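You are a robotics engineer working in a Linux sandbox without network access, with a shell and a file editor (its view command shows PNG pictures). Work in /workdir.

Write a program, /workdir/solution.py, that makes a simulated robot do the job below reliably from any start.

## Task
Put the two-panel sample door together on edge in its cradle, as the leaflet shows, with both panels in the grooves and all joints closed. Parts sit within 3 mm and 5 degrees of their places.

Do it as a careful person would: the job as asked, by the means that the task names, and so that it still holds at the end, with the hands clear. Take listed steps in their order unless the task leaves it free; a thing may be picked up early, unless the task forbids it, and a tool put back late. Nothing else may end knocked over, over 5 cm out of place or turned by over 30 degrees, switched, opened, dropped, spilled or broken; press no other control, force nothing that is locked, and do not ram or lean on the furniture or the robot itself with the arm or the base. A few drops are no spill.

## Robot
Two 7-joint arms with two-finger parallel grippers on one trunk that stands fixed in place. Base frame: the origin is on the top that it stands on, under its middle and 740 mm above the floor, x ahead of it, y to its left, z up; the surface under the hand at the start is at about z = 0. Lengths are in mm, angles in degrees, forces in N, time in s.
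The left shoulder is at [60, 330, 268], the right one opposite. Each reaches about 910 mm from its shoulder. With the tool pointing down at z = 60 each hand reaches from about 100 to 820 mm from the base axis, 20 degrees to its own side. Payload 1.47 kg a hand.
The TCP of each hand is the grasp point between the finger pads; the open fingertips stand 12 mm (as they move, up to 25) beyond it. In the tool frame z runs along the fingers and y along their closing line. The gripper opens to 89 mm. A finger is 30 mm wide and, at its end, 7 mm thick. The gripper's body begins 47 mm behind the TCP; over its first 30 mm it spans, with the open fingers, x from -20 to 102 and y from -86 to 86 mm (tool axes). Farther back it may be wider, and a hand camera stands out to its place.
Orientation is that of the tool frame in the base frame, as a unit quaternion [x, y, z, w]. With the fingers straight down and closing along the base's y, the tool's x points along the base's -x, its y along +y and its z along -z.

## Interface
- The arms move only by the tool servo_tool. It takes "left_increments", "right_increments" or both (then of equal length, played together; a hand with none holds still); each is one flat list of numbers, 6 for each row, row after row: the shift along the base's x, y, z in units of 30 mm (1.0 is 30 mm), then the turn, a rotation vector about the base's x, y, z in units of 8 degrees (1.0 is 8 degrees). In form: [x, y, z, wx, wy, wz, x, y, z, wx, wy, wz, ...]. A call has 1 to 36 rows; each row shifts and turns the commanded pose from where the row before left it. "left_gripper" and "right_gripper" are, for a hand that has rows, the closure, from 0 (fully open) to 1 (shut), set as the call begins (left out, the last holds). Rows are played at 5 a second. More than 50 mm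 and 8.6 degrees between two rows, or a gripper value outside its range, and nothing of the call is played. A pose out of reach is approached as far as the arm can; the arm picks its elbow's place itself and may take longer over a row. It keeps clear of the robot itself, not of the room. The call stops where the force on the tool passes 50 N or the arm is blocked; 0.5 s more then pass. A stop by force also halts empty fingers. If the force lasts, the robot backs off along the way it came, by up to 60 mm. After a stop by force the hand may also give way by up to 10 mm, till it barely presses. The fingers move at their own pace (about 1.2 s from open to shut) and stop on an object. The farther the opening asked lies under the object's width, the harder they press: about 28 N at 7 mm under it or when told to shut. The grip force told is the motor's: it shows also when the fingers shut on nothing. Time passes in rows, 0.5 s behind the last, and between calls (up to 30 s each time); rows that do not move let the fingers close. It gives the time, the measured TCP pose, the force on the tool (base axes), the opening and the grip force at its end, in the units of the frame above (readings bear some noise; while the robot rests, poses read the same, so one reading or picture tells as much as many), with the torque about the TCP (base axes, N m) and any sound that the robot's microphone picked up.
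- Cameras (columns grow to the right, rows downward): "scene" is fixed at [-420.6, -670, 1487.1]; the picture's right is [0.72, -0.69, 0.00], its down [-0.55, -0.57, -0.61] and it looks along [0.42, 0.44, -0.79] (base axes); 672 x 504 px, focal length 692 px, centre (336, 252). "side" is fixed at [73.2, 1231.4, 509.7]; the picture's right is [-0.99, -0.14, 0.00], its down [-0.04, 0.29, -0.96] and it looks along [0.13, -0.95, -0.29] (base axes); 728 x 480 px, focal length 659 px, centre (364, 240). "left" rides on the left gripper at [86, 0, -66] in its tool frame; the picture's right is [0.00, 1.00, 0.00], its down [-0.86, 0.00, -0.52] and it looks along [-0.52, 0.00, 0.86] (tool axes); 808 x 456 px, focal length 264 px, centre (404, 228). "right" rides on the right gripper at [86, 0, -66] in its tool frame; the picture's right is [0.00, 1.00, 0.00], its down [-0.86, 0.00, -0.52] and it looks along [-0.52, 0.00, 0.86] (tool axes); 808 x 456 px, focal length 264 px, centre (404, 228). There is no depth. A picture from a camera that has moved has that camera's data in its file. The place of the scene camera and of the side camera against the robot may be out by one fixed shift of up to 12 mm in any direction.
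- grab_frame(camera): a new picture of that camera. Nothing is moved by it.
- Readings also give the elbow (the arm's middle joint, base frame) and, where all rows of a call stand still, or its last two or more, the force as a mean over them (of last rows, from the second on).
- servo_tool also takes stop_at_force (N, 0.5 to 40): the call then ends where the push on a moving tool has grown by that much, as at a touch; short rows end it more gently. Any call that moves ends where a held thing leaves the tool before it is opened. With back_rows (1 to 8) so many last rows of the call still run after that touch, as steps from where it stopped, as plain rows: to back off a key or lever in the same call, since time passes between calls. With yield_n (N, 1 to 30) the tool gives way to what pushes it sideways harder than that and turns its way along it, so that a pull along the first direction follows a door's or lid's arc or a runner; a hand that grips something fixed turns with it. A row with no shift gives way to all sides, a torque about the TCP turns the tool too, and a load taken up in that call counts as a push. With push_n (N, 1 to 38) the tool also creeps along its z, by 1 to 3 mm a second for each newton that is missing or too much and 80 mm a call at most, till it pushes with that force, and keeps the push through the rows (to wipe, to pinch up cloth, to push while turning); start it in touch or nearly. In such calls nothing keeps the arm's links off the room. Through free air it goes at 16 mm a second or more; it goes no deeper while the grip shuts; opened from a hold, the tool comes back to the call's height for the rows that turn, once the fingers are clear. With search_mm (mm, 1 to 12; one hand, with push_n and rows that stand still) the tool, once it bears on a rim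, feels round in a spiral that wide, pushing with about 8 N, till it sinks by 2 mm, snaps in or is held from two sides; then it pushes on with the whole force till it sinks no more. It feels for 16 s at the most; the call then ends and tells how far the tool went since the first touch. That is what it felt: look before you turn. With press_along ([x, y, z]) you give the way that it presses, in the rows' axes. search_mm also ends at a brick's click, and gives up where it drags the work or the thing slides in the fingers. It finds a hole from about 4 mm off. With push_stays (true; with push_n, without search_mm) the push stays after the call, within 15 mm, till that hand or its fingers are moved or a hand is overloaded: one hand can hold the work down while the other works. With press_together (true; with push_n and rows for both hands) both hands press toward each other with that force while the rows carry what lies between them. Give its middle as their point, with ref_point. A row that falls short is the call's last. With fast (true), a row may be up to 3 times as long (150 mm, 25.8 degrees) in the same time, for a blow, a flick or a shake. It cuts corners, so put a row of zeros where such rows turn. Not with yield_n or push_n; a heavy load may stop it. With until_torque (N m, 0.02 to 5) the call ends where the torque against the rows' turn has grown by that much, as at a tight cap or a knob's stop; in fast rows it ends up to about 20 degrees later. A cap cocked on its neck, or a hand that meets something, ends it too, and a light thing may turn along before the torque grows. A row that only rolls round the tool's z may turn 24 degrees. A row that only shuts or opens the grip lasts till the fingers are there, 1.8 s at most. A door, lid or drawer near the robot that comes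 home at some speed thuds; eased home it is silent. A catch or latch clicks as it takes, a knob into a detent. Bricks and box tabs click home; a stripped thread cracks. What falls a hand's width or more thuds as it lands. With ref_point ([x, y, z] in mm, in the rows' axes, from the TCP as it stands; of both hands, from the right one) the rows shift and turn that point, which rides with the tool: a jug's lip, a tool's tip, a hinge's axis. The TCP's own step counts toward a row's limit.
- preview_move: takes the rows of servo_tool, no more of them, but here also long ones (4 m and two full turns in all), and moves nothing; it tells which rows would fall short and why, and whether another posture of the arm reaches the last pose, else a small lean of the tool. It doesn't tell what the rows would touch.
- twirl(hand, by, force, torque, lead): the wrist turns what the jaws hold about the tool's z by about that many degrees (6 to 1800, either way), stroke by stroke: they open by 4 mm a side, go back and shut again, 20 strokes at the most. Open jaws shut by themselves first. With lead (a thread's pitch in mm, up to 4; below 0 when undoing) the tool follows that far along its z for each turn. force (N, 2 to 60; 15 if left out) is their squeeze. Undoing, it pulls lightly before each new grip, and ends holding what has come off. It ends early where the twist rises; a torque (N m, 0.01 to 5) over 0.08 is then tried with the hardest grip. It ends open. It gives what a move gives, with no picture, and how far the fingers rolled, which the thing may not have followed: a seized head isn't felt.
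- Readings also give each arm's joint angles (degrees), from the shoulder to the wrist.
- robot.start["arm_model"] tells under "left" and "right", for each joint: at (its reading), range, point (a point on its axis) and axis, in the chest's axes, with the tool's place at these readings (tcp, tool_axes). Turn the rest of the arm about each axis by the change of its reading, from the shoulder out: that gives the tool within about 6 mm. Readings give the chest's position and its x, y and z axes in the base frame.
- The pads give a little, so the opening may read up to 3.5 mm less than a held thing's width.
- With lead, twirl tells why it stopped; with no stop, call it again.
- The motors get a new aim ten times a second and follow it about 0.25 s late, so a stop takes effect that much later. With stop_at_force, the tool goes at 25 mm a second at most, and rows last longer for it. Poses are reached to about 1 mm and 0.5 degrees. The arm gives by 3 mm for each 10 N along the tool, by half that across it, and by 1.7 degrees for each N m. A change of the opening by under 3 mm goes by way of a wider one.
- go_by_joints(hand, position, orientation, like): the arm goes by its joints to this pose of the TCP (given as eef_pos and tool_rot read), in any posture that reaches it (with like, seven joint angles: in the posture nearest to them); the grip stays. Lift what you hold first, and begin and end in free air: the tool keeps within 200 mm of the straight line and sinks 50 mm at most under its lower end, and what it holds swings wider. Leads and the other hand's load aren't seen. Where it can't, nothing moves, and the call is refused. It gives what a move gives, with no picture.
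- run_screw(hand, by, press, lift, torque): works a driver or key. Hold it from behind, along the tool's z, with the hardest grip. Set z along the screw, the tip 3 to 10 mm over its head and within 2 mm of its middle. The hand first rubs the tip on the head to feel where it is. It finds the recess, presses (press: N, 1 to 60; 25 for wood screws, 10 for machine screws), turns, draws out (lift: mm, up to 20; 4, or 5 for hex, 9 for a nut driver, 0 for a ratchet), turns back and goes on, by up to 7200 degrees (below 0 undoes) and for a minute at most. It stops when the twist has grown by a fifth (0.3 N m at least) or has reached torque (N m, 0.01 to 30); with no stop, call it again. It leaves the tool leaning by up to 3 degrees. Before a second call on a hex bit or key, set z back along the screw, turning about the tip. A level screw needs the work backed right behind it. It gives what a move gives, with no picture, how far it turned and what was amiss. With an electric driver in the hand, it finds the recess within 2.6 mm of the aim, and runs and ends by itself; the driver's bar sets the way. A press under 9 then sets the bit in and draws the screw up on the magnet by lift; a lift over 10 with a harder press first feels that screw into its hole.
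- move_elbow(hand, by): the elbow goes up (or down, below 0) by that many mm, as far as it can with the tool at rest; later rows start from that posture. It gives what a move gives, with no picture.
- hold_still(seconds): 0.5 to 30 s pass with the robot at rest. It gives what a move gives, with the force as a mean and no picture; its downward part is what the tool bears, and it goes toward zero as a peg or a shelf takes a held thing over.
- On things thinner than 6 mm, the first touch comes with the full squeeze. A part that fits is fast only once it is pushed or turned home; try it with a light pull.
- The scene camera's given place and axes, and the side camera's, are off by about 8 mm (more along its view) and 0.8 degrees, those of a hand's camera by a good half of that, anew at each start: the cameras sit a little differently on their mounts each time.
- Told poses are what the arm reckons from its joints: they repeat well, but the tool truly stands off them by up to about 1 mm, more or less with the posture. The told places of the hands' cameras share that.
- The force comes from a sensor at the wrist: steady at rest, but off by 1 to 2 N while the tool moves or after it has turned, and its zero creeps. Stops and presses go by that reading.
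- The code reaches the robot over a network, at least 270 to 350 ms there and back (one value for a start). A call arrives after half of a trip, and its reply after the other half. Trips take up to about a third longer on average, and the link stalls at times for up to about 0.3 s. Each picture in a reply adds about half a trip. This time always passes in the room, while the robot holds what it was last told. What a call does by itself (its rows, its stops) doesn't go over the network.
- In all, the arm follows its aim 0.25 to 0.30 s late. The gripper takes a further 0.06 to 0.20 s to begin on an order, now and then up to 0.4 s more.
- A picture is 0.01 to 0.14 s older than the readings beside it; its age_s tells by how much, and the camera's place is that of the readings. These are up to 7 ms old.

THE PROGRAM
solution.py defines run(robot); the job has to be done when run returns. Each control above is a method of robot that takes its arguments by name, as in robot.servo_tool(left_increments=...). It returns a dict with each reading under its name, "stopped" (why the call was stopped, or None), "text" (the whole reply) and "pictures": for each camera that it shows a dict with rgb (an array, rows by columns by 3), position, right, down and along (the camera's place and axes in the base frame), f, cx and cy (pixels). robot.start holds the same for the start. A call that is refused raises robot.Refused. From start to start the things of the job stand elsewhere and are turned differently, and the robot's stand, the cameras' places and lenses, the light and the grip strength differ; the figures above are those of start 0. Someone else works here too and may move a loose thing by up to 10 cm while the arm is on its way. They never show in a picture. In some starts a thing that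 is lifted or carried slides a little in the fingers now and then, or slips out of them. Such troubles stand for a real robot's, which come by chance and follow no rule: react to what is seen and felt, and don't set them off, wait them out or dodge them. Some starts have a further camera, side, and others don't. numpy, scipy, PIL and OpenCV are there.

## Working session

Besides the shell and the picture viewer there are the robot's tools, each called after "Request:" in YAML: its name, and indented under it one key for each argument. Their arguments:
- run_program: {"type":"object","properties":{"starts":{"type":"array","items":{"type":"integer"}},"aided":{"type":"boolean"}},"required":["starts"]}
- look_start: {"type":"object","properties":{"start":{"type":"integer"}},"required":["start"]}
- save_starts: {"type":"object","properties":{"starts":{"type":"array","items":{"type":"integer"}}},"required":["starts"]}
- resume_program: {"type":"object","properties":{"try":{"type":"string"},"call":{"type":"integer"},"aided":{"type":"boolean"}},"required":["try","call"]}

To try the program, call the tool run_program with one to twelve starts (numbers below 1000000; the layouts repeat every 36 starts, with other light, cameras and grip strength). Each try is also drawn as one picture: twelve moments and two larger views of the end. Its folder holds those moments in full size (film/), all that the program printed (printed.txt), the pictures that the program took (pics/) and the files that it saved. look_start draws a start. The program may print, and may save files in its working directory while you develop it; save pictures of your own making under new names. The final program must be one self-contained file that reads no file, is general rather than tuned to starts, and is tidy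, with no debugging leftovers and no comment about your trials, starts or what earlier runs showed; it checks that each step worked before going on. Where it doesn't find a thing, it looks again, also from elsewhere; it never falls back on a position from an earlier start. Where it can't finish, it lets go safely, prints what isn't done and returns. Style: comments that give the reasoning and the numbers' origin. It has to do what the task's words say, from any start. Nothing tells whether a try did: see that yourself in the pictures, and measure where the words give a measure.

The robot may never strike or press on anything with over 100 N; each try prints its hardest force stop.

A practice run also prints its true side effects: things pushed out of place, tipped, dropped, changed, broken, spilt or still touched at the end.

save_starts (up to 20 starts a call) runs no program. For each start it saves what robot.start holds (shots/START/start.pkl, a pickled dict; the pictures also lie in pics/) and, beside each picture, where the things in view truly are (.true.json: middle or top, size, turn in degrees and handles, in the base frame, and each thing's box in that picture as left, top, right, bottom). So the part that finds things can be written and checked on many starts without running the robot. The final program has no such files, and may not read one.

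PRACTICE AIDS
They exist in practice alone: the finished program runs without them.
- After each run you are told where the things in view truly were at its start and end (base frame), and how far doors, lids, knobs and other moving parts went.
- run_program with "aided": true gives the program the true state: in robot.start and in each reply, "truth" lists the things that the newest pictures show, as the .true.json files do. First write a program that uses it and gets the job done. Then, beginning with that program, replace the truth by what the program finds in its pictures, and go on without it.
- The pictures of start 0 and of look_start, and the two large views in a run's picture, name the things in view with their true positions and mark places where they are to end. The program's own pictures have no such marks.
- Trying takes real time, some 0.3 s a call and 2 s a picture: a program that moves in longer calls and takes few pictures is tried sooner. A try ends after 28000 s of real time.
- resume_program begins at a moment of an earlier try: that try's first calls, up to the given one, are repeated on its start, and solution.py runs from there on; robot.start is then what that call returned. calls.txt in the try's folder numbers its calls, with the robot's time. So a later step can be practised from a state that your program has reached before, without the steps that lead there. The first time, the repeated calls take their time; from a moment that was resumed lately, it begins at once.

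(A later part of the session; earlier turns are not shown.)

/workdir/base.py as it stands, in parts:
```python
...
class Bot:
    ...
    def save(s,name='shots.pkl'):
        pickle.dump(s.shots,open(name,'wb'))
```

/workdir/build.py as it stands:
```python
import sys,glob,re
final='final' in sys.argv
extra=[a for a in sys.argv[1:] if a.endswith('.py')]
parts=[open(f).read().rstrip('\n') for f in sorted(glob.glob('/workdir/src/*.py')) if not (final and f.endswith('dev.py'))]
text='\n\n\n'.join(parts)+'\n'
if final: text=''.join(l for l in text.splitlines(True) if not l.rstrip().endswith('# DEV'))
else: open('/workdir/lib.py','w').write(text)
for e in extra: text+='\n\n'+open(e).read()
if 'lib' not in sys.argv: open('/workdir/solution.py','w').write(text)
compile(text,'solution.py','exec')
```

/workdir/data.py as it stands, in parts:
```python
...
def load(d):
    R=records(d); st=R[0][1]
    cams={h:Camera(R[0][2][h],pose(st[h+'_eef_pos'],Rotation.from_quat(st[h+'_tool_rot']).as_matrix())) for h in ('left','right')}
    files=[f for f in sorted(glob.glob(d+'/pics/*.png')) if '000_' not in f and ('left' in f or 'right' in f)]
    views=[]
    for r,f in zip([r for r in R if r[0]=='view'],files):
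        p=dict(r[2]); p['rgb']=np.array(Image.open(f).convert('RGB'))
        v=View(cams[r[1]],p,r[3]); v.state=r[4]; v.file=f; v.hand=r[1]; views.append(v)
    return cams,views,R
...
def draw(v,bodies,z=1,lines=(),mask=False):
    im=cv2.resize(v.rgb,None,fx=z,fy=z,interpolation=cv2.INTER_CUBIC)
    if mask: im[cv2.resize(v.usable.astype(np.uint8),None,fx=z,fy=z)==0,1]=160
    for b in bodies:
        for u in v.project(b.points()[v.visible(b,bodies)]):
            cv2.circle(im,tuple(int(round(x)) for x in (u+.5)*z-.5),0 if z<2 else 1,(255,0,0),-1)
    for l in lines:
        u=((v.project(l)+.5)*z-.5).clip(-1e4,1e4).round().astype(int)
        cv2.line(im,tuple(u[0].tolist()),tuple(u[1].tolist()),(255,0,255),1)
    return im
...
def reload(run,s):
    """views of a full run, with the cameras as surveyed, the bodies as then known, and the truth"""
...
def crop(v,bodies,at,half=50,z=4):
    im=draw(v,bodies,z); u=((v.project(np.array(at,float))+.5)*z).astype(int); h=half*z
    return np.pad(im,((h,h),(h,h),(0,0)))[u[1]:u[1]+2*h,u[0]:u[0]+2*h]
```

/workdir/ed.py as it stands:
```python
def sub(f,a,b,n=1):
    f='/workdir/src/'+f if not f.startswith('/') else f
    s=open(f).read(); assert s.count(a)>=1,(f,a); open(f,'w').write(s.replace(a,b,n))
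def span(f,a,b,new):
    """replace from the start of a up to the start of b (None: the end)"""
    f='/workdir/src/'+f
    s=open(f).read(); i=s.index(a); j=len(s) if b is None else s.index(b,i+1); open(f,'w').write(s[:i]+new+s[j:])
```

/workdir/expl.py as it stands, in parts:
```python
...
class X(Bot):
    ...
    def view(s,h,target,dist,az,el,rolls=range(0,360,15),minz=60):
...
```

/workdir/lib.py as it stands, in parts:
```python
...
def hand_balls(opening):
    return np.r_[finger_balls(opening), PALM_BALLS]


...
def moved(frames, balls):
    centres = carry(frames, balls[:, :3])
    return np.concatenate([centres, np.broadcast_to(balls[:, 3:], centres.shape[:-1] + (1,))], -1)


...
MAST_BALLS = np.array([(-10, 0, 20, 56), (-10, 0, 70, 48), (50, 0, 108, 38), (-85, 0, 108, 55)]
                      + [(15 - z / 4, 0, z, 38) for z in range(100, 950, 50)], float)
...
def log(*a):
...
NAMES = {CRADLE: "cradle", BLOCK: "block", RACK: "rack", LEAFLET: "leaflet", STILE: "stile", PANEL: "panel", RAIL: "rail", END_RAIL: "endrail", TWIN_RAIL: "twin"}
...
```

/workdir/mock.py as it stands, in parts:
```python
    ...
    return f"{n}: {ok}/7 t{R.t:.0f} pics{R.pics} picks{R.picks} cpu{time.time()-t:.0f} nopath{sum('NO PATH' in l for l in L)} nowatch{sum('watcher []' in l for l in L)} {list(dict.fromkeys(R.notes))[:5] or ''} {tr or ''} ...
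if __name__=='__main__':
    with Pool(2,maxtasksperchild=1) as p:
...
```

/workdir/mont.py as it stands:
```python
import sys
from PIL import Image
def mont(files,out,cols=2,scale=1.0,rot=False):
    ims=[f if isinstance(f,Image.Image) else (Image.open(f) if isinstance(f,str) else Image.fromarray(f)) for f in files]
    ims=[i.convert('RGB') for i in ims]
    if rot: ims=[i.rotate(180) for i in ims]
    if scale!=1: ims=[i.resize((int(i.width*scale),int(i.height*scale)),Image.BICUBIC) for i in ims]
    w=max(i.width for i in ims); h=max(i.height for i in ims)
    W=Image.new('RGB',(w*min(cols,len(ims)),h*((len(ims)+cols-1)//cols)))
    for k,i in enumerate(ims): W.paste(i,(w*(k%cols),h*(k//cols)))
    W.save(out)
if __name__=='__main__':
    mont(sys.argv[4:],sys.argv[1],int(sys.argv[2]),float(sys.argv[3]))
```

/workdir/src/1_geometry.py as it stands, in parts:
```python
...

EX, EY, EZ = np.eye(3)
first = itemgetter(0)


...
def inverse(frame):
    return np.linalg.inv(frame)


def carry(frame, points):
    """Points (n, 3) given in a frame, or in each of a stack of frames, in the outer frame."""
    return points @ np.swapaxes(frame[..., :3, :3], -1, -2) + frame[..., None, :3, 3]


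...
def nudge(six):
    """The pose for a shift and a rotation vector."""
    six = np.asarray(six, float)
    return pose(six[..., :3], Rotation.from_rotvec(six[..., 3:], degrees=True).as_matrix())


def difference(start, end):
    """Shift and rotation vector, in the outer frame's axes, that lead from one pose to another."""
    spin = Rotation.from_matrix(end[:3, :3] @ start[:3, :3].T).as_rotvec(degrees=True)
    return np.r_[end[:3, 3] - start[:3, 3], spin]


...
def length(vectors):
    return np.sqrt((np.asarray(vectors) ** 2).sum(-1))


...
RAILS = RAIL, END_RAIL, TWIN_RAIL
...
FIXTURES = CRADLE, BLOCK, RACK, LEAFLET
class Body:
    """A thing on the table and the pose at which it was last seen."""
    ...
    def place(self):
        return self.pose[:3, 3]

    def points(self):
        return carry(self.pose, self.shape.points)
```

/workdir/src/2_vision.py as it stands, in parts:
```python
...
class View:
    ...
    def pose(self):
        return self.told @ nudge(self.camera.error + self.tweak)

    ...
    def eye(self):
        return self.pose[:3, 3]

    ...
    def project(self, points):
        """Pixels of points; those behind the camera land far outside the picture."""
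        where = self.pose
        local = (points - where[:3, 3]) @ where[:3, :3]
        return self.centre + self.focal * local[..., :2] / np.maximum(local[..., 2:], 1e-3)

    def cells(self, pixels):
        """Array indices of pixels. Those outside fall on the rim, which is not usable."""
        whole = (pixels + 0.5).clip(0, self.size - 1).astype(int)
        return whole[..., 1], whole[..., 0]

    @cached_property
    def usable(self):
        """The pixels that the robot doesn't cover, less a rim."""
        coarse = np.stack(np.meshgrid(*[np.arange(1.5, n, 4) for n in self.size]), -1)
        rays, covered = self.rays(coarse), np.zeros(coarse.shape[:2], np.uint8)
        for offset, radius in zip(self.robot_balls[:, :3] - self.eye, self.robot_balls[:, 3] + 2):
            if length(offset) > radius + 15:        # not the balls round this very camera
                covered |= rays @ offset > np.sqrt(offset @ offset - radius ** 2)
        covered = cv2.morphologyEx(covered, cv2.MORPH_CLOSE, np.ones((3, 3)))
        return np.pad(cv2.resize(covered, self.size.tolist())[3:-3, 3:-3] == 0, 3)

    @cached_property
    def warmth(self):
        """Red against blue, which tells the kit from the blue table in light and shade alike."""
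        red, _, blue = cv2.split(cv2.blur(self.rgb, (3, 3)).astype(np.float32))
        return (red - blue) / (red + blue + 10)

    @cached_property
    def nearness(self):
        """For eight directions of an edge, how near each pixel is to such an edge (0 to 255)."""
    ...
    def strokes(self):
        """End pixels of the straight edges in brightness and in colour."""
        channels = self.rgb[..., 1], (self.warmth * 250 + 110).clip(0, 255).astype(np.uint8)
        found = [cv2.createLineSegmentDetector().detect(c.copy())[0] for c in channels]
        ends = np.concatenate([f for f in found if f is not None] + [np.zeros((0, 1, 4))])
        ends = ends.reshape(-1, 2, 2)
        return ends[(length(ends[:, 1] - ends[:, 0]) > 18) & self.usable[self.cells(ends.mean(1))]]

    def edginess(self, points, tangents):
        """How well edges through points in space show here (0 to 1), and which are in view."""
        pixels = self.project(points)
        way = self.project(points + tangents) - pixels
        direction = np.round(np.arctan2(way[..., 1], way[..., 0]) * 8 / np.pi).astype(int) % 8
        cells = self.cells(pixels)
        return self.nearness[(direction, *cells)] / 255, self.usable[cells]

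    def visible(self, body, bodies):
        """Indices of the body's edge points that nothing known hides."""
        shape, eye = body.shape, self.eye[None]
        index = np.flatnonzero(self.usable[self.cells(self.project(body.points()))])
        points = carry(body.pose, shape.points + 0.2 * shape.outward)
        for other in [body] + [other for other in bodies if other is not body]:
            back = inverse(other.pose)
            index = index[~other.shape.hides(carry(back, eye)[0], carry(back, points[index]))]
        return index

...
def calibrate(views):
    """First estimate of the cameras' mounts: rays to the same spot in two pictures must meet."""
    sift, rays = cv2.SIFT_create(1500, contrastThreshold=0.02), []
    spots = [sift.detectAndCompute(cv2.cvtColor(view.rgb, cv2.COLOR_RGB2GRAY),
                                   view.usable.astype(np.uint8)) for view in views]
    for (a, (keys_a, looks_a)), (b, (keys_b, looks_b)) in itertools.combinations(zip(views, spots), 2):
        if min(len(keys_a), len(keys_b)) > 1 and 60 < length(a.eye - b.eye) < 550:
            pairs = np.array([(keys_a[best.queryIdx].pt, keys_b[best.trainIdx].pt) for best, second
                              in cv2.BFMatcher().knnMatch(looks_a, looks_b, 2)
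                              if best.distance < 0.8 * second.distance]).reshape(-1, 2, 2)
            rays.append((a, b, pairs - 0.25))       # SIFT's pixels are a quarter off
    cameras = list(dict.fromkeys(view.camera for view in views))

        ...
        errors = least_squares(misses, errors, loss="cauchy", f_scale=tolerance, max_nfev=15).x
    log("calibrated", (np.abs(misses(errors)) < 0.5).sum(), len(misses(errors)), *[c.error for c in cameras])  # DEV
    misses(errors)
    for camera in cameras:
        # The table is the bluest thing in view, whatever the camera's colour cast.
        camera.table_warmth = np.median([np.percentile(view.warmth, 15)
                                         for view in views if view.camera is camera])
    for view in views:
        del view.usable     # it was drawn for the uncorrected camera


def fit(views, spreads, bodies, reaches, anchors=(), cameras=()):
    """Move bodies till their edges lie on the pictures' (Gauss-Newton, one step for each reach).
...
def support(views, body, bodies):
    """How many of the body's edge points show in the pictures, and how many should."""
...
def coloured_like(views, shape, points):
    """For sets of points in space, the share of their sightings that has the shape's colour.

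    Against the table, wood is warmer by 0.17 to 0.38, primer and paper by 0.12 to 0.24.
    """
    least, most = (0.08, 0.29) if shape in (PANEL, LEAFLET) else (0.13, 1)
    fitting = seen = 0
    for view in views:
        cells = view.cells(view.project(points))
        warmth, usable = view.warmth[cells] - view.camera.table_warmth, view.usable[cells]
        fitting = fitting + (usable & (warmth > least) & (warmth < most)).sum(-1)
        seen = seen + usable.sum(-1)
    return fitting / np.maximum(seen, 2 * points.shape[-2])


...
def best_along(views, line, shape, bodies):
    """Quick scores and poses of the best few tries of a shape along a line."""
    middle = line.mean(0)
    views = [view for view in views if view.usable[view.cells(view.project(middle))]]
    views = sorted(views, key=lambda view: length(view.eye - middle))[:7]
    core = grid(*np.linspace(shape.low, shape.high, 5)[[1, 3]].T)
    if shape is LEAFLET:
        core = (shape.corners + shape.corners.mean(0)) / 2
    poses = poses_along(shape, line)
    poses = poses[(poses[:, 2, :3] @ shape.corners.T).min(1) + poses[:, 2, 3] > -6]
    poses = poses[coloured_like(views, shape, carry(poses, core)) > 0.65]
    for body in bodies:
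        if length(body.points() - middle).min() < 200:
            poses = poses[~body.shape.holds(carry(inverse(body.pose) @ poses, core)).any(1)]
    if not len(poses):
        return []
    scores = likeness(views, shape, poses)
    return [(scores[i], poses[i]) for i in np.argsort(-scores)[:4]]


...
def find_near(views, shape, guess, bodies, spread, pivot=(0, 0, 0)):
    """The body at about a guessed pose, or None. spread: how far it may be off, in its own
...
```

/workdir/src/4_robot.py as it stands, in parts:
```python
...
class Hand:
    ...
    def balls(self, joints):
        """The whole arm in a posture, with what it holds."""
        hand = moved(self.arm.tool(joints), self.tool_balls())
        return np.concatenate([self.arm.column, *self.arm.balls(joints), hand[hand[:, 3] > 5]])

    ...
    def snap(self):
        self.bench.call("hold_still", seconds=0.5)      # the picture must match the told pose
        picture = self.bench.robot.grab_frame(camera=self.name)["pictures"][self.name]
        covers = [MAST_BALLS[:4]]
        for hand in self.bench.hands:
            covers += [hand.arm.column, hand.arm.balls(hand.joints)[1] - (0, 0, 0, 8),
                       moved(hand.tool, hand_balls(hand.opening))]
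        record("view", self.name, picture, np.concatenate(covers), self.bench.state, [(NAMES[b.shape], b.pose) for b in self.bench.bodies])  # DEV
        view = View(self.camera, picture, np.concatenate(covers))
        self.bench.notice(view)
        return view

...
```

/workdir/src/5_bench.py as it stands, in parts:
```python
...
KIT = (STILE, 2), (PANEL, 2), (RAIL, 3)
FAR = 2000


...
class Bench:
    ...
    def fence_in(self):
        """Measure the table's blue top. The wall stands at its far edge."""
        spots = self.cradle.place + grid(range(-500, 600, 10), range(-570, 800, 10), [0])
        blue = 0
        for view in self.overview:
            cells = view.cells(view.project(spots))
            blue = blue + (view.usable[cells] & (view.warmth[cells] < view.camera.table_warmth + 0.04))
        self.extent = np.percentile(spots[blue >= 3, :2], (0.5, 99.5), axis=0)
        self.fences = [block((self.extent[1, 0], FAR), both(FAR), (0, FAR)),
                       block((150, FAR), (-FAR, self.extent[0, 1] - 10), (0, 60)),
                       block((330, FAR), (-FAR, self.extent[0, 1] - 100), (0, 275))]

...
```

View /workdir/v/a.png

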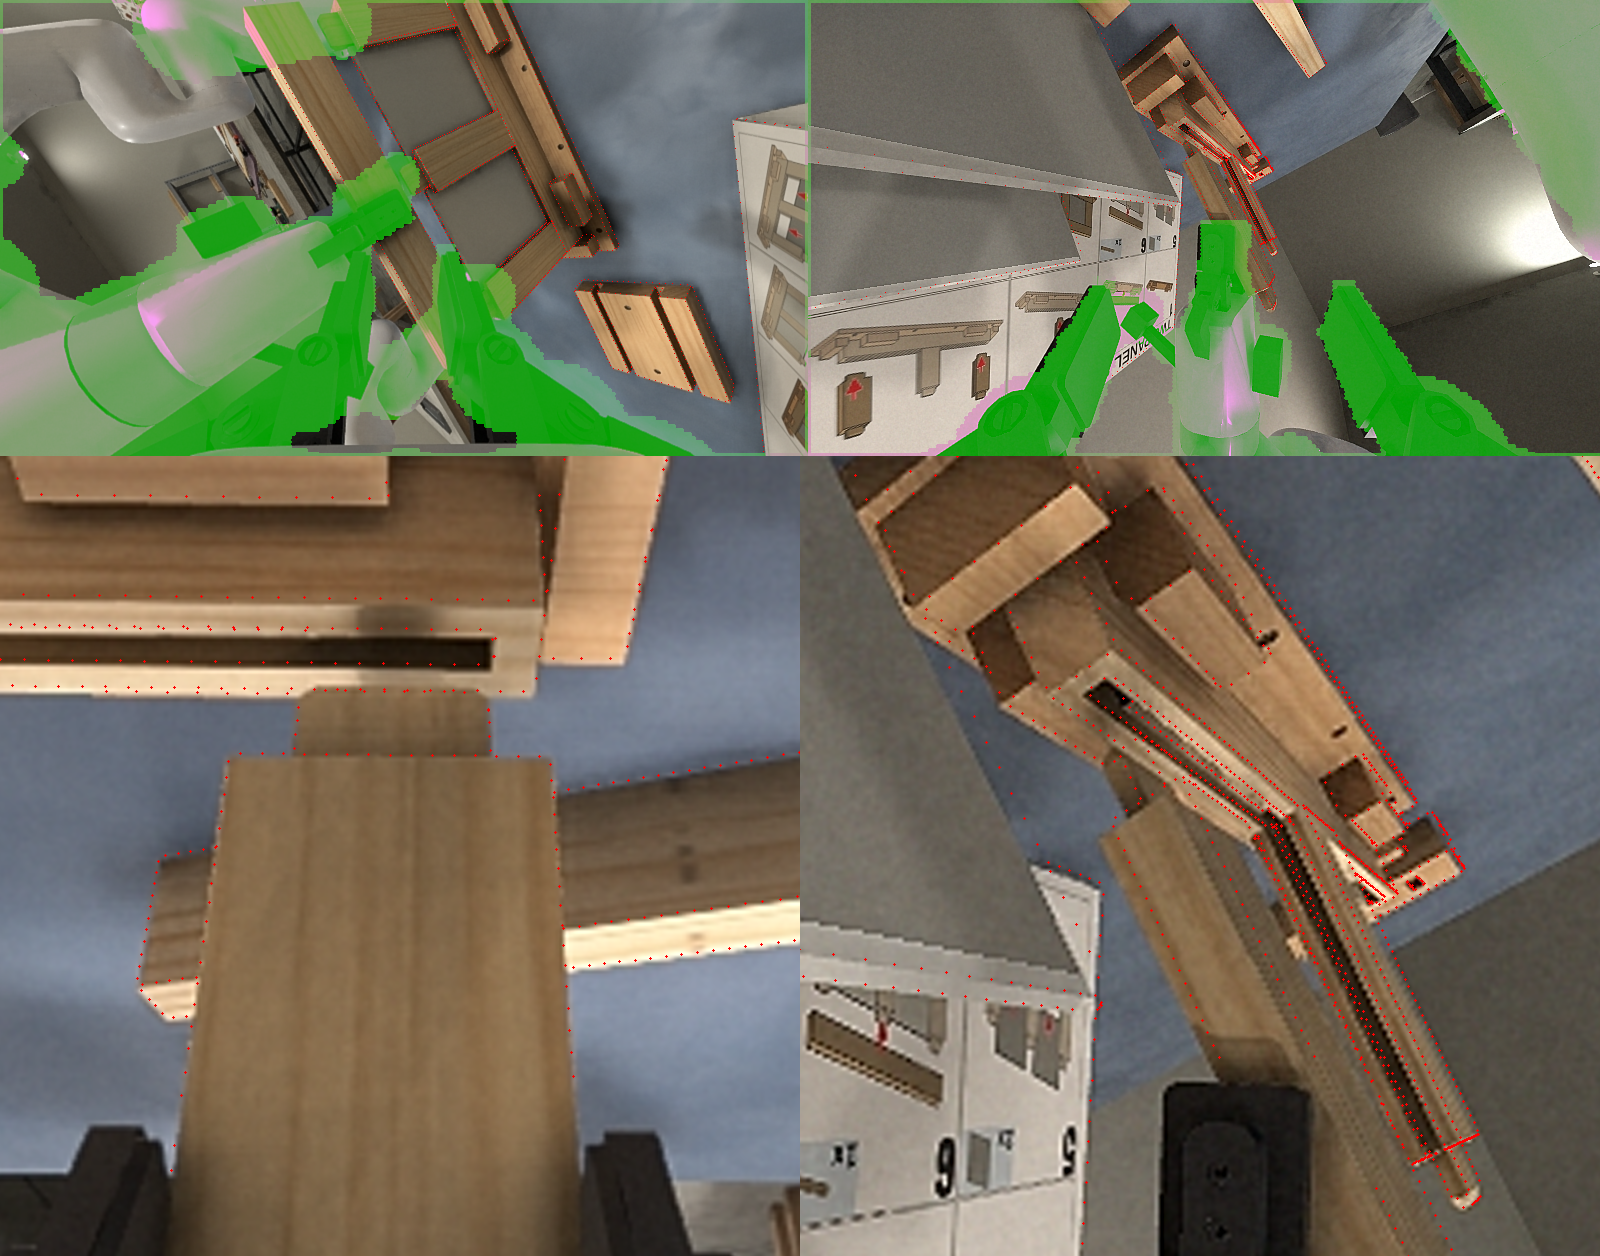

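```bash
cd /workdir; cat > x.py <<'E'
from data import *
cams,views=reload('014',12)
out=[]
for i in (35,54,56):
    vs=views[i:i+2]; B=vs[0].bodies; part=[b for b in B if b.shape in RAILS and b.place[2]>140][0]; cr=B[0]
    p0=part.pose.copy(); print('cradle',cr.place, 'part',p0[:3,3], 'tip',carry(p0,np.array([[0,0,-86*np.sign(p0[2,2])]])))
    for name,spread,anch,V in (('tight',[6,.1,6,.01,6,.01],[cr],vs),('loose',[6,1,6,.5,6,.5],[cr],vs),('own',[6,.1,6,.01,6,.01],[cr],vs[:1]),('watch',[6,.1,6,.01,6,.01],[cr],vs[1:])):
        part.pose=p0.copy()
        for v in vs: v.tweak=np.zeros(6)
        l=fit(V,{part:np.array(spread,float)},B,(3,2,1.5,1.5),anchors=anch)
        print(i,name,difference(p0,part.pose),l[part],vs[0].tweak,vs[1].tweak,np.round(support(V,part,B)))
        if i==54 and name=='tight':
            out=[crop(vs[1],B,(325,322,130),half=100,z=4)]
            part.pose=p0@nudge([-1.46,0,-1.48,0,1.82,0]); print(support(V,part,B)); out.append(crop(vs[1],B,(325,322,130),half=100,z=4))
Image.fromarray(np.hstack(out)).save('v/a.png')
E
python3 x.py
```

```text
cradle [325.2  470.48   0.06] part [324.87 470.8  154.62] tip [[325.11 470.96  68.62]]
35 tight [ 0.22 -0.02 -0.13 -0.   -0.08  0.  ] [0.21 0.1  0.25 0.01 0.16 0.01] [-0.21 -0.37 -0.98  0.04 -0.01  0.02] [ 0.23 -0.2  -0.13  0.04  0.01 -0.02] [288. 413.]
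35 loose [ 0.12 -0.34 -0.23 -0.05 -0.08  0.33] [0.22 0.33 0.23 0.1  0.15 0.36] [ 0.03 -0.45 -0.87  0.04 -0.    0.02] [ 0.22 -0.2  -0.14  0.04  0.01 -0.02] [286. 409.]
35 own [-0.63 -0.02 -0.18 -0.   -0.19 -0.  ] [0.33 0.1  0.33 0.01 0.25 0.01] [-0.23 -0.31 -0.27  0.04 -0.01  0.02] [0. 0. 0. 0. 0. 0.] [115. 123.]
35 watch [ 0.57  0.   -0.3  -0.   -0.16 -0.  ] [0.24 0.1  0.51 0.01 0.18 0.01] [0. 0. 0. 0. 0. 0.] [ 0.04 -0.19 -0.15  0.04  0.    0.01] [190. 291.]
cradle [325.2  470.48   0.06] part [324.79 323.28 154.82] tip [[324.57 323.32  68.82]]
54 tight [-0.06 -0.03 -0.47 -0.    0.04  0.  ] [0.24 0.09 0.3  0.01 0.17 0.01] [-0.21 -0.36 -0.07  0.02  0.06 -0.01] [ 0.06 -0.05  0.19  0.06  0.09 -0.01] [176. 259.]
(np.float64(159.0986746087409), 252)
54 loose [-0.03 -0.37 -0.37  0.01  0.06  0.38] [0.24 0.21 0.31 0.13 0.17 0.32] [-0.03 -0.43 -0.13  0.02  0.06 -0.05] [ 0.12 -0.1   0.2   0.06  0.08 -0.02] [189. 260.]
54 own [-0.84 -0.04 -2.43 -0.    0.38  0.  ] [0.55 0.09 0.99 0.01 0.64 0.01] [-0.26 -0.48 -0.06  0.03  0.07 -0.01] [0. 0. 0. 0. 0. 0.] [58. 81.]
54 watch [-0.03 -0.    0.19 -0.    0.46  0.  ] [0.24 0.1  0.33 0.01 0.15 0.01] [0. 0. 0. 0. 0. 0.] [ 0.11  0.    0.07  0.06  0.09 -0.01] [135. 181.]
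cradle [325.2  470.48   0.06] part [325.48 323.43 154.85] tip [[325.54 323.64  68.85]]
56 tight [-0.2  -0.   -0.4  -0.   -0.09 -0.  ] [0.21 0.09 0.24 0.01 0.15 0.01] [-0.09 -0.41 -0.21  0.05  0.01 -0.03] [ 0.01 -0.06  0.21  0.04  0.06 -0.  ] [205. 262.]
56 loose [-0.2   0.02 -0.41 -0.11 -0.06  0.18] [0.21 0.2  0.25 0.13 0.15 0.3 ] [-0.09 -0.39 -0.22  0.05  0.01 -0.02] [-0.01 -0.05  0.2   0.04  0.06 -0.  ] [205. 262.]
56 own [-0.15  0.    0.95  0.   -1.91 -0.  ] [0.5  0.09 0.63 0.01 0.48 0.01] [-0.11 -0.48 -0.21  0.05  0.02 -0.03] [0. 0. 0. 0. 0. 0.] [76. 81.]
56 watch [-0.38  0.    0.17 -0.    0.13  0.  ] [0.24 0.1  0.37 0.01 0.16 0.01] [0. 0. 0. 0. 0. 0.] [ 0.06  0.06 -0.    0.05  0.08 -0.01] [141. 182.]
```

View /workdir/v/a.png

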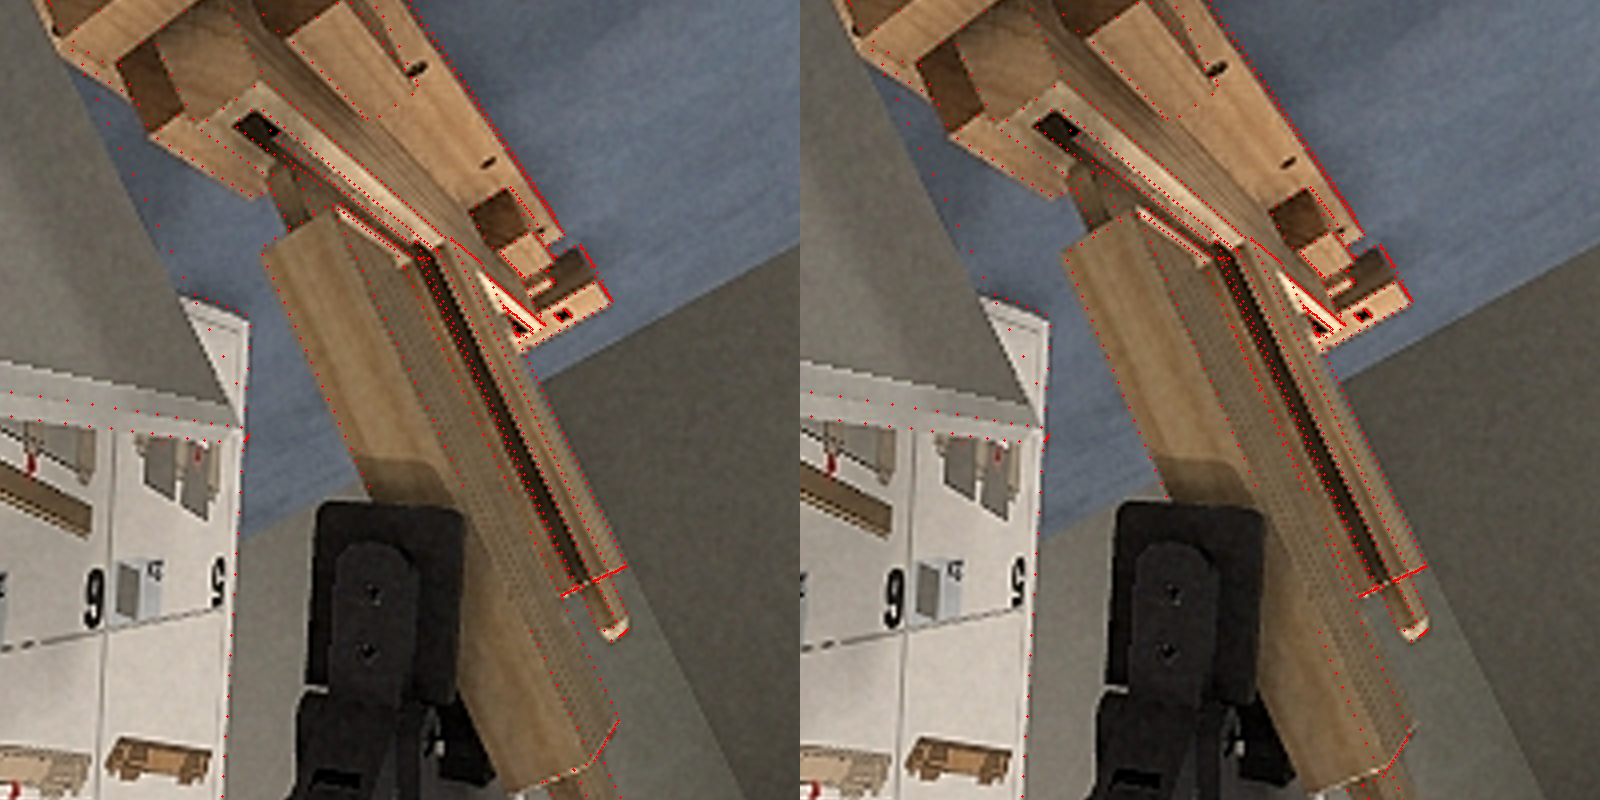

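```bash
cd /workdir; cat > e.py <<'E'
from ed import *
span('2_vision.py','    def cells(self, pixels):','    @cached_property\n    def warmth','''    def cells(self, pixels):
        """Array indices of pixels. Those outside fall on the rim, where nothing counts as seen."""
        whole = (pixels + 0.5).clip(0, self.size - 1).astype(int)
        return whole[..., 1], whole[..., 0]

    @cached_property
    def clear_to(self):
        """For each pixel, how far its ray goes before it meets the robot."""
        coarse = np.stack(np.meshgrid(*[np.arange(1.5, n, 4) for n in self.size]), -1)
        rays, clear = self.rays(coarse), np.full(coarse.shape[:2], FAR, np.uint16)
        for offset, radius in zip(self.robot_balls[:, :3] - self.eye, self.robot_balls[:, 3] + 2):
            if length(offset) > radius + 15:        # not the balls round this very camera
                covered = rays @ offset > np.sqrt(offset @ offset - radius ** 2)
                clear[covered] = np.minimum(clear[covered], length(offset) - radius)
        clear = cv2.morphologyEx(clear, cv2.MORPH_OPEN, np.ones((3, 3)))
        clear = cv2.resize(clear, self.size.tolist(), interpolation=cv2.INTER_NEAREST)
        return np.pad(clear[3:-3, 3:-3], 3)

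    def sight(self, points):
        """The cells in which points in space lie, and whether they are in view there."""
        cells = self.cells(self.project(points))
        return cells, length(points - self.eye) < self.clear_to[cells]

''')
sub('2_vision.py','''        return ends[(length(ends[:, 1] - ends[:, 0]) > 18) & self.usable[self.cells(ends.mean(1))]]''',
'''        clear = self.clear_to[self.cells(ends.mean(1))] > self.eye[2] - 50
        return ends[clear & (length(ends[:, 1] - ends[:, 0]) > 18)]''')
sub('2_vision.py','''        return self.nearness[(direction, *cells)] / 255, self.usable[cells]''',
'''        in_view = length(points - self.eye) < self.clear_to[cells]
        return self.nearness[(direction, *cells)] / 255, in_view''')
sub('2_vision.py','np.flatnonzero(self.usable[self.cells(self.project(body.points()))])','np.flatnonzero(self.sight(body.points())[1])')
sub('2_vision.py','view.usable.astype(np.uint8))','np.uint8(view.clear_to == FAR))')
sub('2_vision.py','del view.usable     #','del view.clear_to       #')
sub('2_vision.py','''        cells = view.cells(view.project(points))
        warmth, usable = view.warmth[cells] - view.camera.table_warmth, view.usable[cells]
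        fitting = fitting + (usable & (warmth > least) & (warmth < most)).sum(-1)
        seen = seen + usable.sum(-1)''','''        cells, in_view = view.sight(points)
        warmth = view.warmth[cells] - view.camera.table_warmth
        fitting = fitting + (in_view & (warmth > least) & (warmth < most)).sum(-1)
        seen = seen + in_view.sum(-1)''')
sub('2_vision.py','if view.usable[view.cells(view.project(middle))]]','if view.sight(middle)[1]]')
sub('5_bench.py','''            cells = view.cells(view.project(spots))
            blue = blue + (view.usable[cells] & (view.warmth[cells] < view.camera.table_warmth + 0.04))''',
'''            cells, in_view = view.sight(spots)
            blue = blue + (in_view & (view.warmth[cells] < view.camera.table_warmth + 0.04))''')
sub('5_bench.py','FAR = 2000\n','')
sub('1_geometry.py','EX, EY, EZ = np.eye(3)\n','EX, EY, EZ = np.eye(3)\nFAR = 2000      # beyond all that matters\n')
sub('4_robot.py','''        covers = [MAST_BALLS[:4]]
        for hand in self.bench.hands:
            covers += [hand.arm.column, hand.arm.balls(hand.joints)[1] - (0, 0, 0, 8),
                       moved(hand.tool, hand_balls(hand.opening))]''','''        covers = [MAST_BALLS]
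        for hand in self.bench.hands:
            covers += [hand.arm.column, hand.arm.balls(hand.joints)[1] - (0, 0, 0, 8),
                       moved(hand.tool, hand_balls(hand.opening))]''')
sub('/workdir/data.py','v.usable.astype(np.uint8)','np.uint8(v.clear_to==FAR)')
E
python3 e.py; grep -n usable src/*; tail -10 meas/mock.txt | cut -c1-150; pkill -u agent -f "python3.13 mock.py"; cp meas/mock.txt meas/mock_old.txt; python3 build.py; ls runs | tail -12; grep -c "held " runs/01*/log.txt; cat t2.py
```

```text
src/2_vision.py:102:            canvas = np.ones(self.usable.shape, np.uint8)
src/2_vision.py:474:        shows = view.usable[view.cells(pixels)].ravel()
19: 1/7 t766 pics150 picks1 cpu34 nopath0 nowatch0  ['the middle rail is nowhere to be seen', 'the middle rail is nowhere to be seen', 'the middle rai
20: 7/7 t798 pics92 picks7 cpu128 nopath23 nowatch0  ['a part is no longer where it was'] 
21: 0/7 t186 pics32 picks0 cpu28 nopath0 nowatch0  ['a part lies where no grasp gets it', 'a part lies where no grasp gets it', 'a part lies where no 
22: 7/7 t644 pics80 picks7 cpu71 nopath0 nowatch0   
23: 7/7 t740 pics87 picks8 cpu120 nopath3 nowatch0   
24: 7/7 t626 pics78 picks7 cpu77 nopath3 nowatch0   
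25: 1/7 t313 pics54 picks1 cpu177 nopath0 nowatch0  ['a part lies where no grasp gets it', 'a part lies where no grasp gets it', 'a part lies where no
26: 6/7 t869 pics98 picks9 cpu138 nopath22 nowatch0  ['the right arm finds no clear way', 'the right arm finds no clear way', 'the right arm finds no 
27: 7/7 t647 pics80 picks7 cpu71 nopath0 nowatch0   
28: 7/7 t691 pics77 picks7 cpu87 nopath4 nowatch0   
012_start5
012_start8
013_start1
013_start11
013_start12
013_start3
013_start5
013_start8
014_start11
014_start12
014_start3
014_start8
runs/010_start1/log.txt:0
runs/010_start3/log.txt:3
runs/010_start5/log.txt:0
runs/011_start3/log.txt:1
runs/012_start1/log.txt:0
runs/012_start11/log.txt:1
runs/012_start12/log.txt:9
runs/012_start3/log.txt:1
runs/012_start5/log.txt:0
runs/012_start8/log.txt:2
runs/013_start1/log.txt:0
runs/013_start11/log.txt:0
runs/013_start12/log.txt:0
runs/013_start3/log.txt:0
runs/013_start5/log.txt:0
runs/013_start8/log.txt:0
runs/014_start11/log.txt:15
runs/014_start12/log.txt:14
runs/014_start3/log.txt:5
runs/014_start8/log.txt:0
from data import *
import lib; lib.VERBOSE=len(sys.argv)==2
from multiprocessing import Pool
def one(s):
    if not lib.VERBOSE: lib.log=lambda *a:None
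    t0=time.time()
    cams,views,R=load(survey_dir(s)); calibrate(views)
    L=lines_in_space(views)
    B=find(views,L,CRADLE,[])
    if not B: return '%d NO CRADLE'%s
    fit(views,dict.fromkeys(B,UPRIGHT),B,(3,2,2,1.5,1.5),cameras=list(cams.values()))
    L=lines_in_space(views); L=L[(np.abs(L-B[0].place)<600).all((1,2))]; o='%2d c%s'%(s,(B[0].place-true_cradle(s))[:2].round(1)); T=truth(s)
    for sh,n,nm in ((LEAFLET,1,'leaflet'),(STILE,2,'stile'),(BLOCK,1,''),(RACK,1,''),(PANEL,2,'primed'),(RAIL,3,'rail')):
        t=time.time(); f=find(views,L,sh,B,n,[b.pose@pose((x,0,78)) for b in B for x in both(32) if b.shape is RACK and sh is PANEL]); B+=f
        ref=np.array([t['centre'] for t in T if nm in t['name']]) if nm else true_cradle(s)[None]+((30,-320,0) if sh is RACK else (49,300,0))
        o+=' | '+NAMES[sh][:3]+('' if len(f)==n or (sh is LEAFLET and f) else ' MISSING')
        for b in f: o+=' %d(%d)'%(length(ref-(carry(b.pose,np.array([[97,0,133.]]))[0] if sh is LEAFLET else b.place)).min(),b.share*100)
    pickle.dump(([(NAMES[b.shape],b.pose) for b in B],{h:c.error for h,c in cams.items()}),open(f'meas/found{s}.pkl','wb'))
    if lib.VERBOSE: mont([draw(views[i],B,1) for i in (1,2,8,10)],'v/a.png',2)
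    return o+' %ds'%(time.time()-t0)
S=[int(a) for a in sys.argv[1:]] or range(36)
with Pool(2) as p:
    for r in p.imap(one,S): print(r,flush=True)
```

```bash
cd /workdir; cat > e.py <<'E'
from ed import *
sub('2_vision.py','np.ones(self.usable.shape, np.uint8)','np.ones(self.rgb.shape[:2], np.uint8)')
sub('2_vision.py','view.usable[view.cells(pixels)].ravel()','view.sight(points)[1].ravel()')
E
python3 e.py; python3 build.py; cat > t6.py <<'E'
from data import *
def cases():
    for run,s in (('012',12),('014',11),('014',12),('014',3),('012',8),('012',11),('010',3)):
        try: cams,views=reload(run,s)
        except Exception as e: print(run,s,repr(e)); continue
        for l in open(f'runs/{run}_start{s}/log.txt'):
            m=re.match(r'\[c\d+ p(\d+).*\] held (\d) moved \[(.*?)\]',l)
            if m:
                p,n=int(m[1]),int(m[2]); vs=views[p-n+1:p+1]; st=vs[0].state; h=vs[0].hand
                tool=pose(st[h+'_eef_pos'],Rotation.from_quat(st[h+'_tool_rot']).as_matrix()); B=vs[0].bodies
                part=min([b for b in B if b.shape not in FIXTURES],key=lambda b:length(b.points()-tool[:3,3]).min()+length(b.place-tool[:3,3])/10)
                T=[t for v in vs for t in v.truth or []]
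                t=min(T,key=lambda t:length(t['centre']-part.place)) if T else None
                yield f'{run}/{s}/{p}',vs,B,part,tool,t,np.array(m[3].split(),float)
if __name__=='__main__':
  for name,vs,B,part,tool,t,old in cases():
    p0=part.pose.copy(); grip=inverse(tool)@p0
    closing=np.abs(grip[1,:3]); spread=np.r_[np.where(closing>.5,.5,6),np.where(closing>.5,6,.2)]
    fit(vs,{},B,(4,3,2,1.5),anchors=[B[0]])
    others=[b for b in B if b is not part]
    a=Body(part.shape,p0); fit(vs,{a:spread/3},others,(3,2,1.5,1.5)); sa=support(vs,a,others)
    b=find_near(vs,part.shape,p0,others,spread,inverse(grip)[:3,3]); sb=support(vs,b,others)
    f=lambda p:'%s %.1f'%((p[:3,3]-t['centre']).round(1),np.degrees(np.arccos(min(1,abs(p[2,2])))))
    print(name,NAMES[part.shape][:3],'T',t['tilt']%180,'prior',f(p0),'| fit',f(a.pose),'%d/%d'%sa,'| near',f(b.pose),'%d/%d'%sb)
E
python3 t6.py | sed 's/  */ /g'
```

```text
012/12/35 sti T 0 prior [-0.1 1.3 0.7] 0.1 | fit [0. 0.8 0.1] 0.2 523/597 | near [0.1 0.6 0. ] 0.2 544/597
012/12/43 twi T 0 prior [-0.1 -0.1 0.1] 0.2 | fit [ 0.1 -0.3 -0.4] 0.6 295/398 | near [ 0.1 -0.7 -0.4] 0.2 378/428
012/12/45 twi T 0 prior [ 0.2 0.4 -0.6] 0.1 | fit [-0.1 0.5 -0.8] 0.2 349/401 | near [-0.3 0.5 -0.8] 0.2 350/400
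012/12/47 twi T 0 prior [ 0.2 0.2 -0.5] 0.1 | fit [ 0. 0.3 -0.8] 0.2 353/409 | near [ 0.1 0.3 -0.8] 0.2 372/422
012/12/49 twi T 0 prior [-0.3 0.3 -0.7] 0.1 | fit [-0.4 0.3 -0.7] 0.2 338/402 | near [-0.2 0.2 -0.5] 0.4 346/410
012/12/51 twi T 0 prior [-0.8 -0.7 -1.8] 0.2 | fit [-0.7 -0.5 -1.5] 0.3 332/409 | near [-0.6 -0.4 -1.3] 0.3 352/417
012/12/53 twi T 0 prior [-0.9 0.1 -0.7] 0.3 | fit [-0.8 0.3 -0.8] 0.4 339/404 | near [-0.7 0.3 -0.6] 0.3 353/409
012/12/55 twi T 0 prior [ 0.1 0.1 -0.6] 0.3 | fit [-0.2 0.2 -0.6] 0.4 353/409 | near [-0.1 0.3 -0.7] 0.5 366/425
012/12/57 twi T 0 prior [-0.9 -0.5 -0.3] 0.1 | fit [-0.7 -0.3 -0.4] 0.2 331/412 | near [-0.4 -0.2 -0.9] 0.1 347/417
014/11/29 sti T 0 prior [-0.8 1.3 1. ] 0.1 | fit [-0.6 0.6 0.1] 0.1 586/739 | near [-0.6 0.2 -0. ] 0.8 643/737
014/11/37 twi T 0 prior [ 0.6 0.1 -0.8] 0.2 | fit [-0.2 0.1 -0.9] 0.3 298/430 | near [-0.7 0.2 -0.9] 0.1 360/433
014/11/45 end T 0 prior [-1. 0.3 -0.5] 0.1 | fit [-0.3 0. -0.1] 0.2 293/363 | near [-0.5 -0.1 -0. ] 0.1 316/364
014/11/53 end T 0 prior [-0. 0.2 -0.1] 0.3 | fit [-0.4 0.3 0.1] 0.3 323/392 | near [-0.5 0.3 0.1] 0.3 327/390
014/11/73 pan T 0 prior [ 0.1 -0.4 0.8] 0.2 | fit [ 0.1 -0.1 -0.5] 0.2 129/180 | near [-0.3 0. -0.6] 0.3 155/180
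014/11/86 pan T 1 prior [-0.5 -1.5 0.4] 0.3 | fit [-0.4 -2.6 -0.3] 0.2 143/207 | near [-0.1 0.5 -0.2] 0.5 171/205
014/11/94 sti T 179 prior [ 0.3 -1.2 0.3] 0.2 | fit [ 0.2 -1.3 -0.2] 0.3 247/275 | near [-0.1 -1.1 -0.3] 1.3 254/276
014/11/96 sti T 179 prior [ 0.3 -12. -0.3] 0.3 | fit [ 0.4 -11.9 0.1] 0.3 232/276 | near [ 0. -0.8 0. ] 1.5 250/271
014/11/98 sti T 179 prior [ 0.2 -14.2 0.1] 0.1 | fit [ 0. -14.3 -0. ] 0.3 165/279 | near [-0.3 -0.4 -0.9] 1.7 256/272
014/11/100 sti T 0 prior [ 0.5 -33. -0.9] 0.1 | fit [ 0.5 -33.1 -0.9] 0.2 234/274 | near [ -0.1 -27.4 -1.1] 1.3 239/269
014/11/102 sti T 0 prior [ -0.1 -35.9 -1. ] 0.3 | fit [ -0.2 -36.2 -0.4] 0.3 230/278 | near [ -0.7 -30.4 -0.4] 0.9 245/273
014/11/104 sti T 0 prior [ -0.1 -35.6 -0.9] 0.3 | fit [ -0.2 -35.9 -0.4] 0.2 238/278 | near [ -0.6 -26.7 -0.5] 0.9 247/273
014/11/106 sti T 0 prior [ 0.5 -46.4 -0.7] 0.2 | fit [ 0.5 -46.3 -0.5] 0.2 230/278 | near [ 0.1 -28.9 -0.6] 0.9 240/271
014/11/108 sti T 0 prior [ -0.1 -55.8 -0.4] 0.2 | fit [ 0. -55.8 -0.4] 0.2 218/275 | near [ -0.4 -39.8 -0.5] 1.0 230/268
014/11/131 sti T 0 prior [-0.1 1.2 0.6] 0.3 | fit [-0.1 0.6 0.3] 0.4 254/307 | near [-0.8 -0.5 -0. ] 0.8 281/306
014/12/28 sti T 0 prior [ 0.2 -0.6 0.7] 0.3 | fit [ 0.4 -0. 0.2] 0.4 525/597 | near [0.5 0. 0.2] 0.4 552/599
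014/12/36 twi T 0 prior [-0.1 0.8 0.6] 0.2 | fit [0.2 0.6 0.3] 0.2 262/408 | near [ 1.8 0.7 -0.6] 0.4 311/389
014/12/38 twi T 0 prior [ 1.8 0.3 -1.5] 0.1 | fit [ 1.5 0.4 -1.4] 0.3 296/394 | near [0.9 0.5 0.8] 0.4 321/391
014/12/55 end T 0 prior [ 0.8 0.3 -0.2] 0.1 | fit [0.9 0.1 0.3] 0.1 230/277 | near [ 0.6 -0.1 0.2] 0.1 244/277
014/12/57 end T 2 prior [-0.5 0.4 -1.1] 0.1 | fit [-0.9 0.4 -1.3] 0.3 202/276 | near [0.7 0.1 0.7] 2.0 247/273
014/12/59 end T 1 prior [-0.6 0.2 -1.1] 0.1 | fit [-0.5 0.2 -1.2] 0.1 188/277 | near [ 1.2 -0.2 0.9] 1.5 243/274
014/12/61 end T 1 prior [-0.9 0. -1.1] 0.2 | fit [-0.9 -0. -1.2] 0.3 191/273 | near [ 0.8 -0.2 0.8] 1.0 237/270
014/12/63 end T 1 prior [-0.8 0.9 -1.6] 0.1 | fit [-0.8 0.8 -1.7] 0.2 194/278 | near [0.6 0.7 0.1] 0.7 247/275
014/12/65 end T 0 prior [-0.2 0.5 -1.1] 0.1 | fit [ 0.1 0.4 -1.1] 0.2 200/279 | near [ 1.3 0.3 -0. ] 0.6 244/272
014/12/67 end T 1 prior [-0.9 0.3 -1.3] 0.3 | fit [-0.6 0.4 -1.2] 0.2 196/273 | near [0.4 0.4 0.2] 0.9 242/270
014/12/86 end T 0 prior [ 0.5 -0.1 0.7] 0.3 | fit [ 1.5 -0.1 0.6] 0.3 335/395 | near [ 1.5 -0.1 0.6] 0.3 337/396
014/12/94 pan T 0 prior [-0.1 0.6 0.2] 0.2 | fit [ 0. 0.1 -0.1] 0.5 137/267 | near [0.7 1. 0.5] 0.1 181/264
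014/12/102 pan T 0 prior [-0.2 -0.5 0.7] 0.2 | fit [-0. -1.4 0.5] 0.2 166/215 | near [ 0.2 -1.6 0.5] 0.3 170/216
014/12/110 sti T 0 prior [-0.9 -0.5 0. ] 0.2 | fit [-0.8 -0.6 -0.1] 0.3 279/323 | near [-0.6 -0.5 -0.1] 0.8 296/323
014/3/42 sti T 0 prior [ 0.5 2.4 11.9] 0.1 | fit [ 0.7 2. 12.1] 0.1 286/687 | near [ 0.2 0.8 -0.6] 0.4 633/735
014/3/44 sti T 0 prior [0.2 0.8 0.3] 0.3 | fit [0.3 0.7 0.2] 0.3 612/733 | near [0.1 0.9 0.1] 0.6 619/730
014/3/52 twi T 0 prior [ 0.1 -0.3 -0. ] 0.2 | fit [-0.4 -0.3 -0.5] 0.3 361/471 | near [-0.5 0.1 -0.8] 0.4 406/471
014/3/60 end T 0 prior [-0.2 -0.1 -0.1] 0.1 | fit [-0.1 -0. -0.5] 0.2 204/244 | near [-0.3 0.6 -0.6] 0.2 218/245
012/8/34 sti T 0 prior [ 0.1 -0.3 -1.1] 0.2 | fit [ 0.2 -0.4 -1. ] 0.2 462/647 | near [ 0.5 -0.8 -0.2] 0.5 524/646
012/8/42 twi T 0 prior [-0.3 0.5 0.9] 0.2 | fit [ 0.5 0.4 -0.2] 0.4 327/353 | near [ 0.4 0.2 -0.4] 0.4 330/350
012/11/61 sti T 0 prior [-1. 2.6 0.8] 0.1 | fit [-0.8 2.2 0.7] 0.2 360/639 | near [-0.6 -0.3 0.2] 0.8 468/643Traceback (most recent call last):
  File "/workdir/t6.py", line 22, in <module>
    b=find_near(vs,part.shape,p0,others,spread,inverse(grip)[:3,3]); sb=support(vs,b,others)
                                                                        ~~~~~~~^^^^^^^^^^^^^
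  File "/workdir/lib.py", line 522, in support
    index = view.visible(body, bodies)
  File "/workdir/lib.py", line 400, in visible
    shape, eye = body.shape, self.eye[None]
                 ^^^^^^^^^^
AttributeError: 'NoneType' object has no attribute 'shape'
```

```bash
cd /workdir; cat > x.py <<'E'
from t6 import *
for name,vs,B,part,tool,t,old in cases():
    if name!='014/12/36': continue
    p0=part.pose.copy(); grip=inverse(tool)@p0
    closing=np.abs(grip[1,:3]); spread=np.r_[np.where(closing>.5,.5,6),np.where(closing>.5,6,.2)]
    fit(vs,{},B,(4,3,2,1.5),anchors=[B[0]]); print(vs[0].tweak,vs[1].tweak,[support([v],B[0],B) for v in vs],vs[1].eye)
    others=[b for b in B if b is not part]
    b=find_near(vs,part.shape,p0,others,spread,inverse(grip)[:3,3]); part.pose=b.pose
    Image.fromarray(np.hstack([crop(vs[0],B,(325,470,100),half=100,z=4),crop(vs[1],B,(325,470,130),half=100,z=4)])).save('v/a.png'); break
E
python3 x.py
```

```text
[ 0.08 -0.51 -0.72  0.07 -0.    0.02] [ 0.1  -0.22 -0.12  0.04  0.01  0.01] [(np.float64(49.19957308658278), 52), (np.float64(158.55670807525394), 241)] [329.91 158.78 206.74]
```

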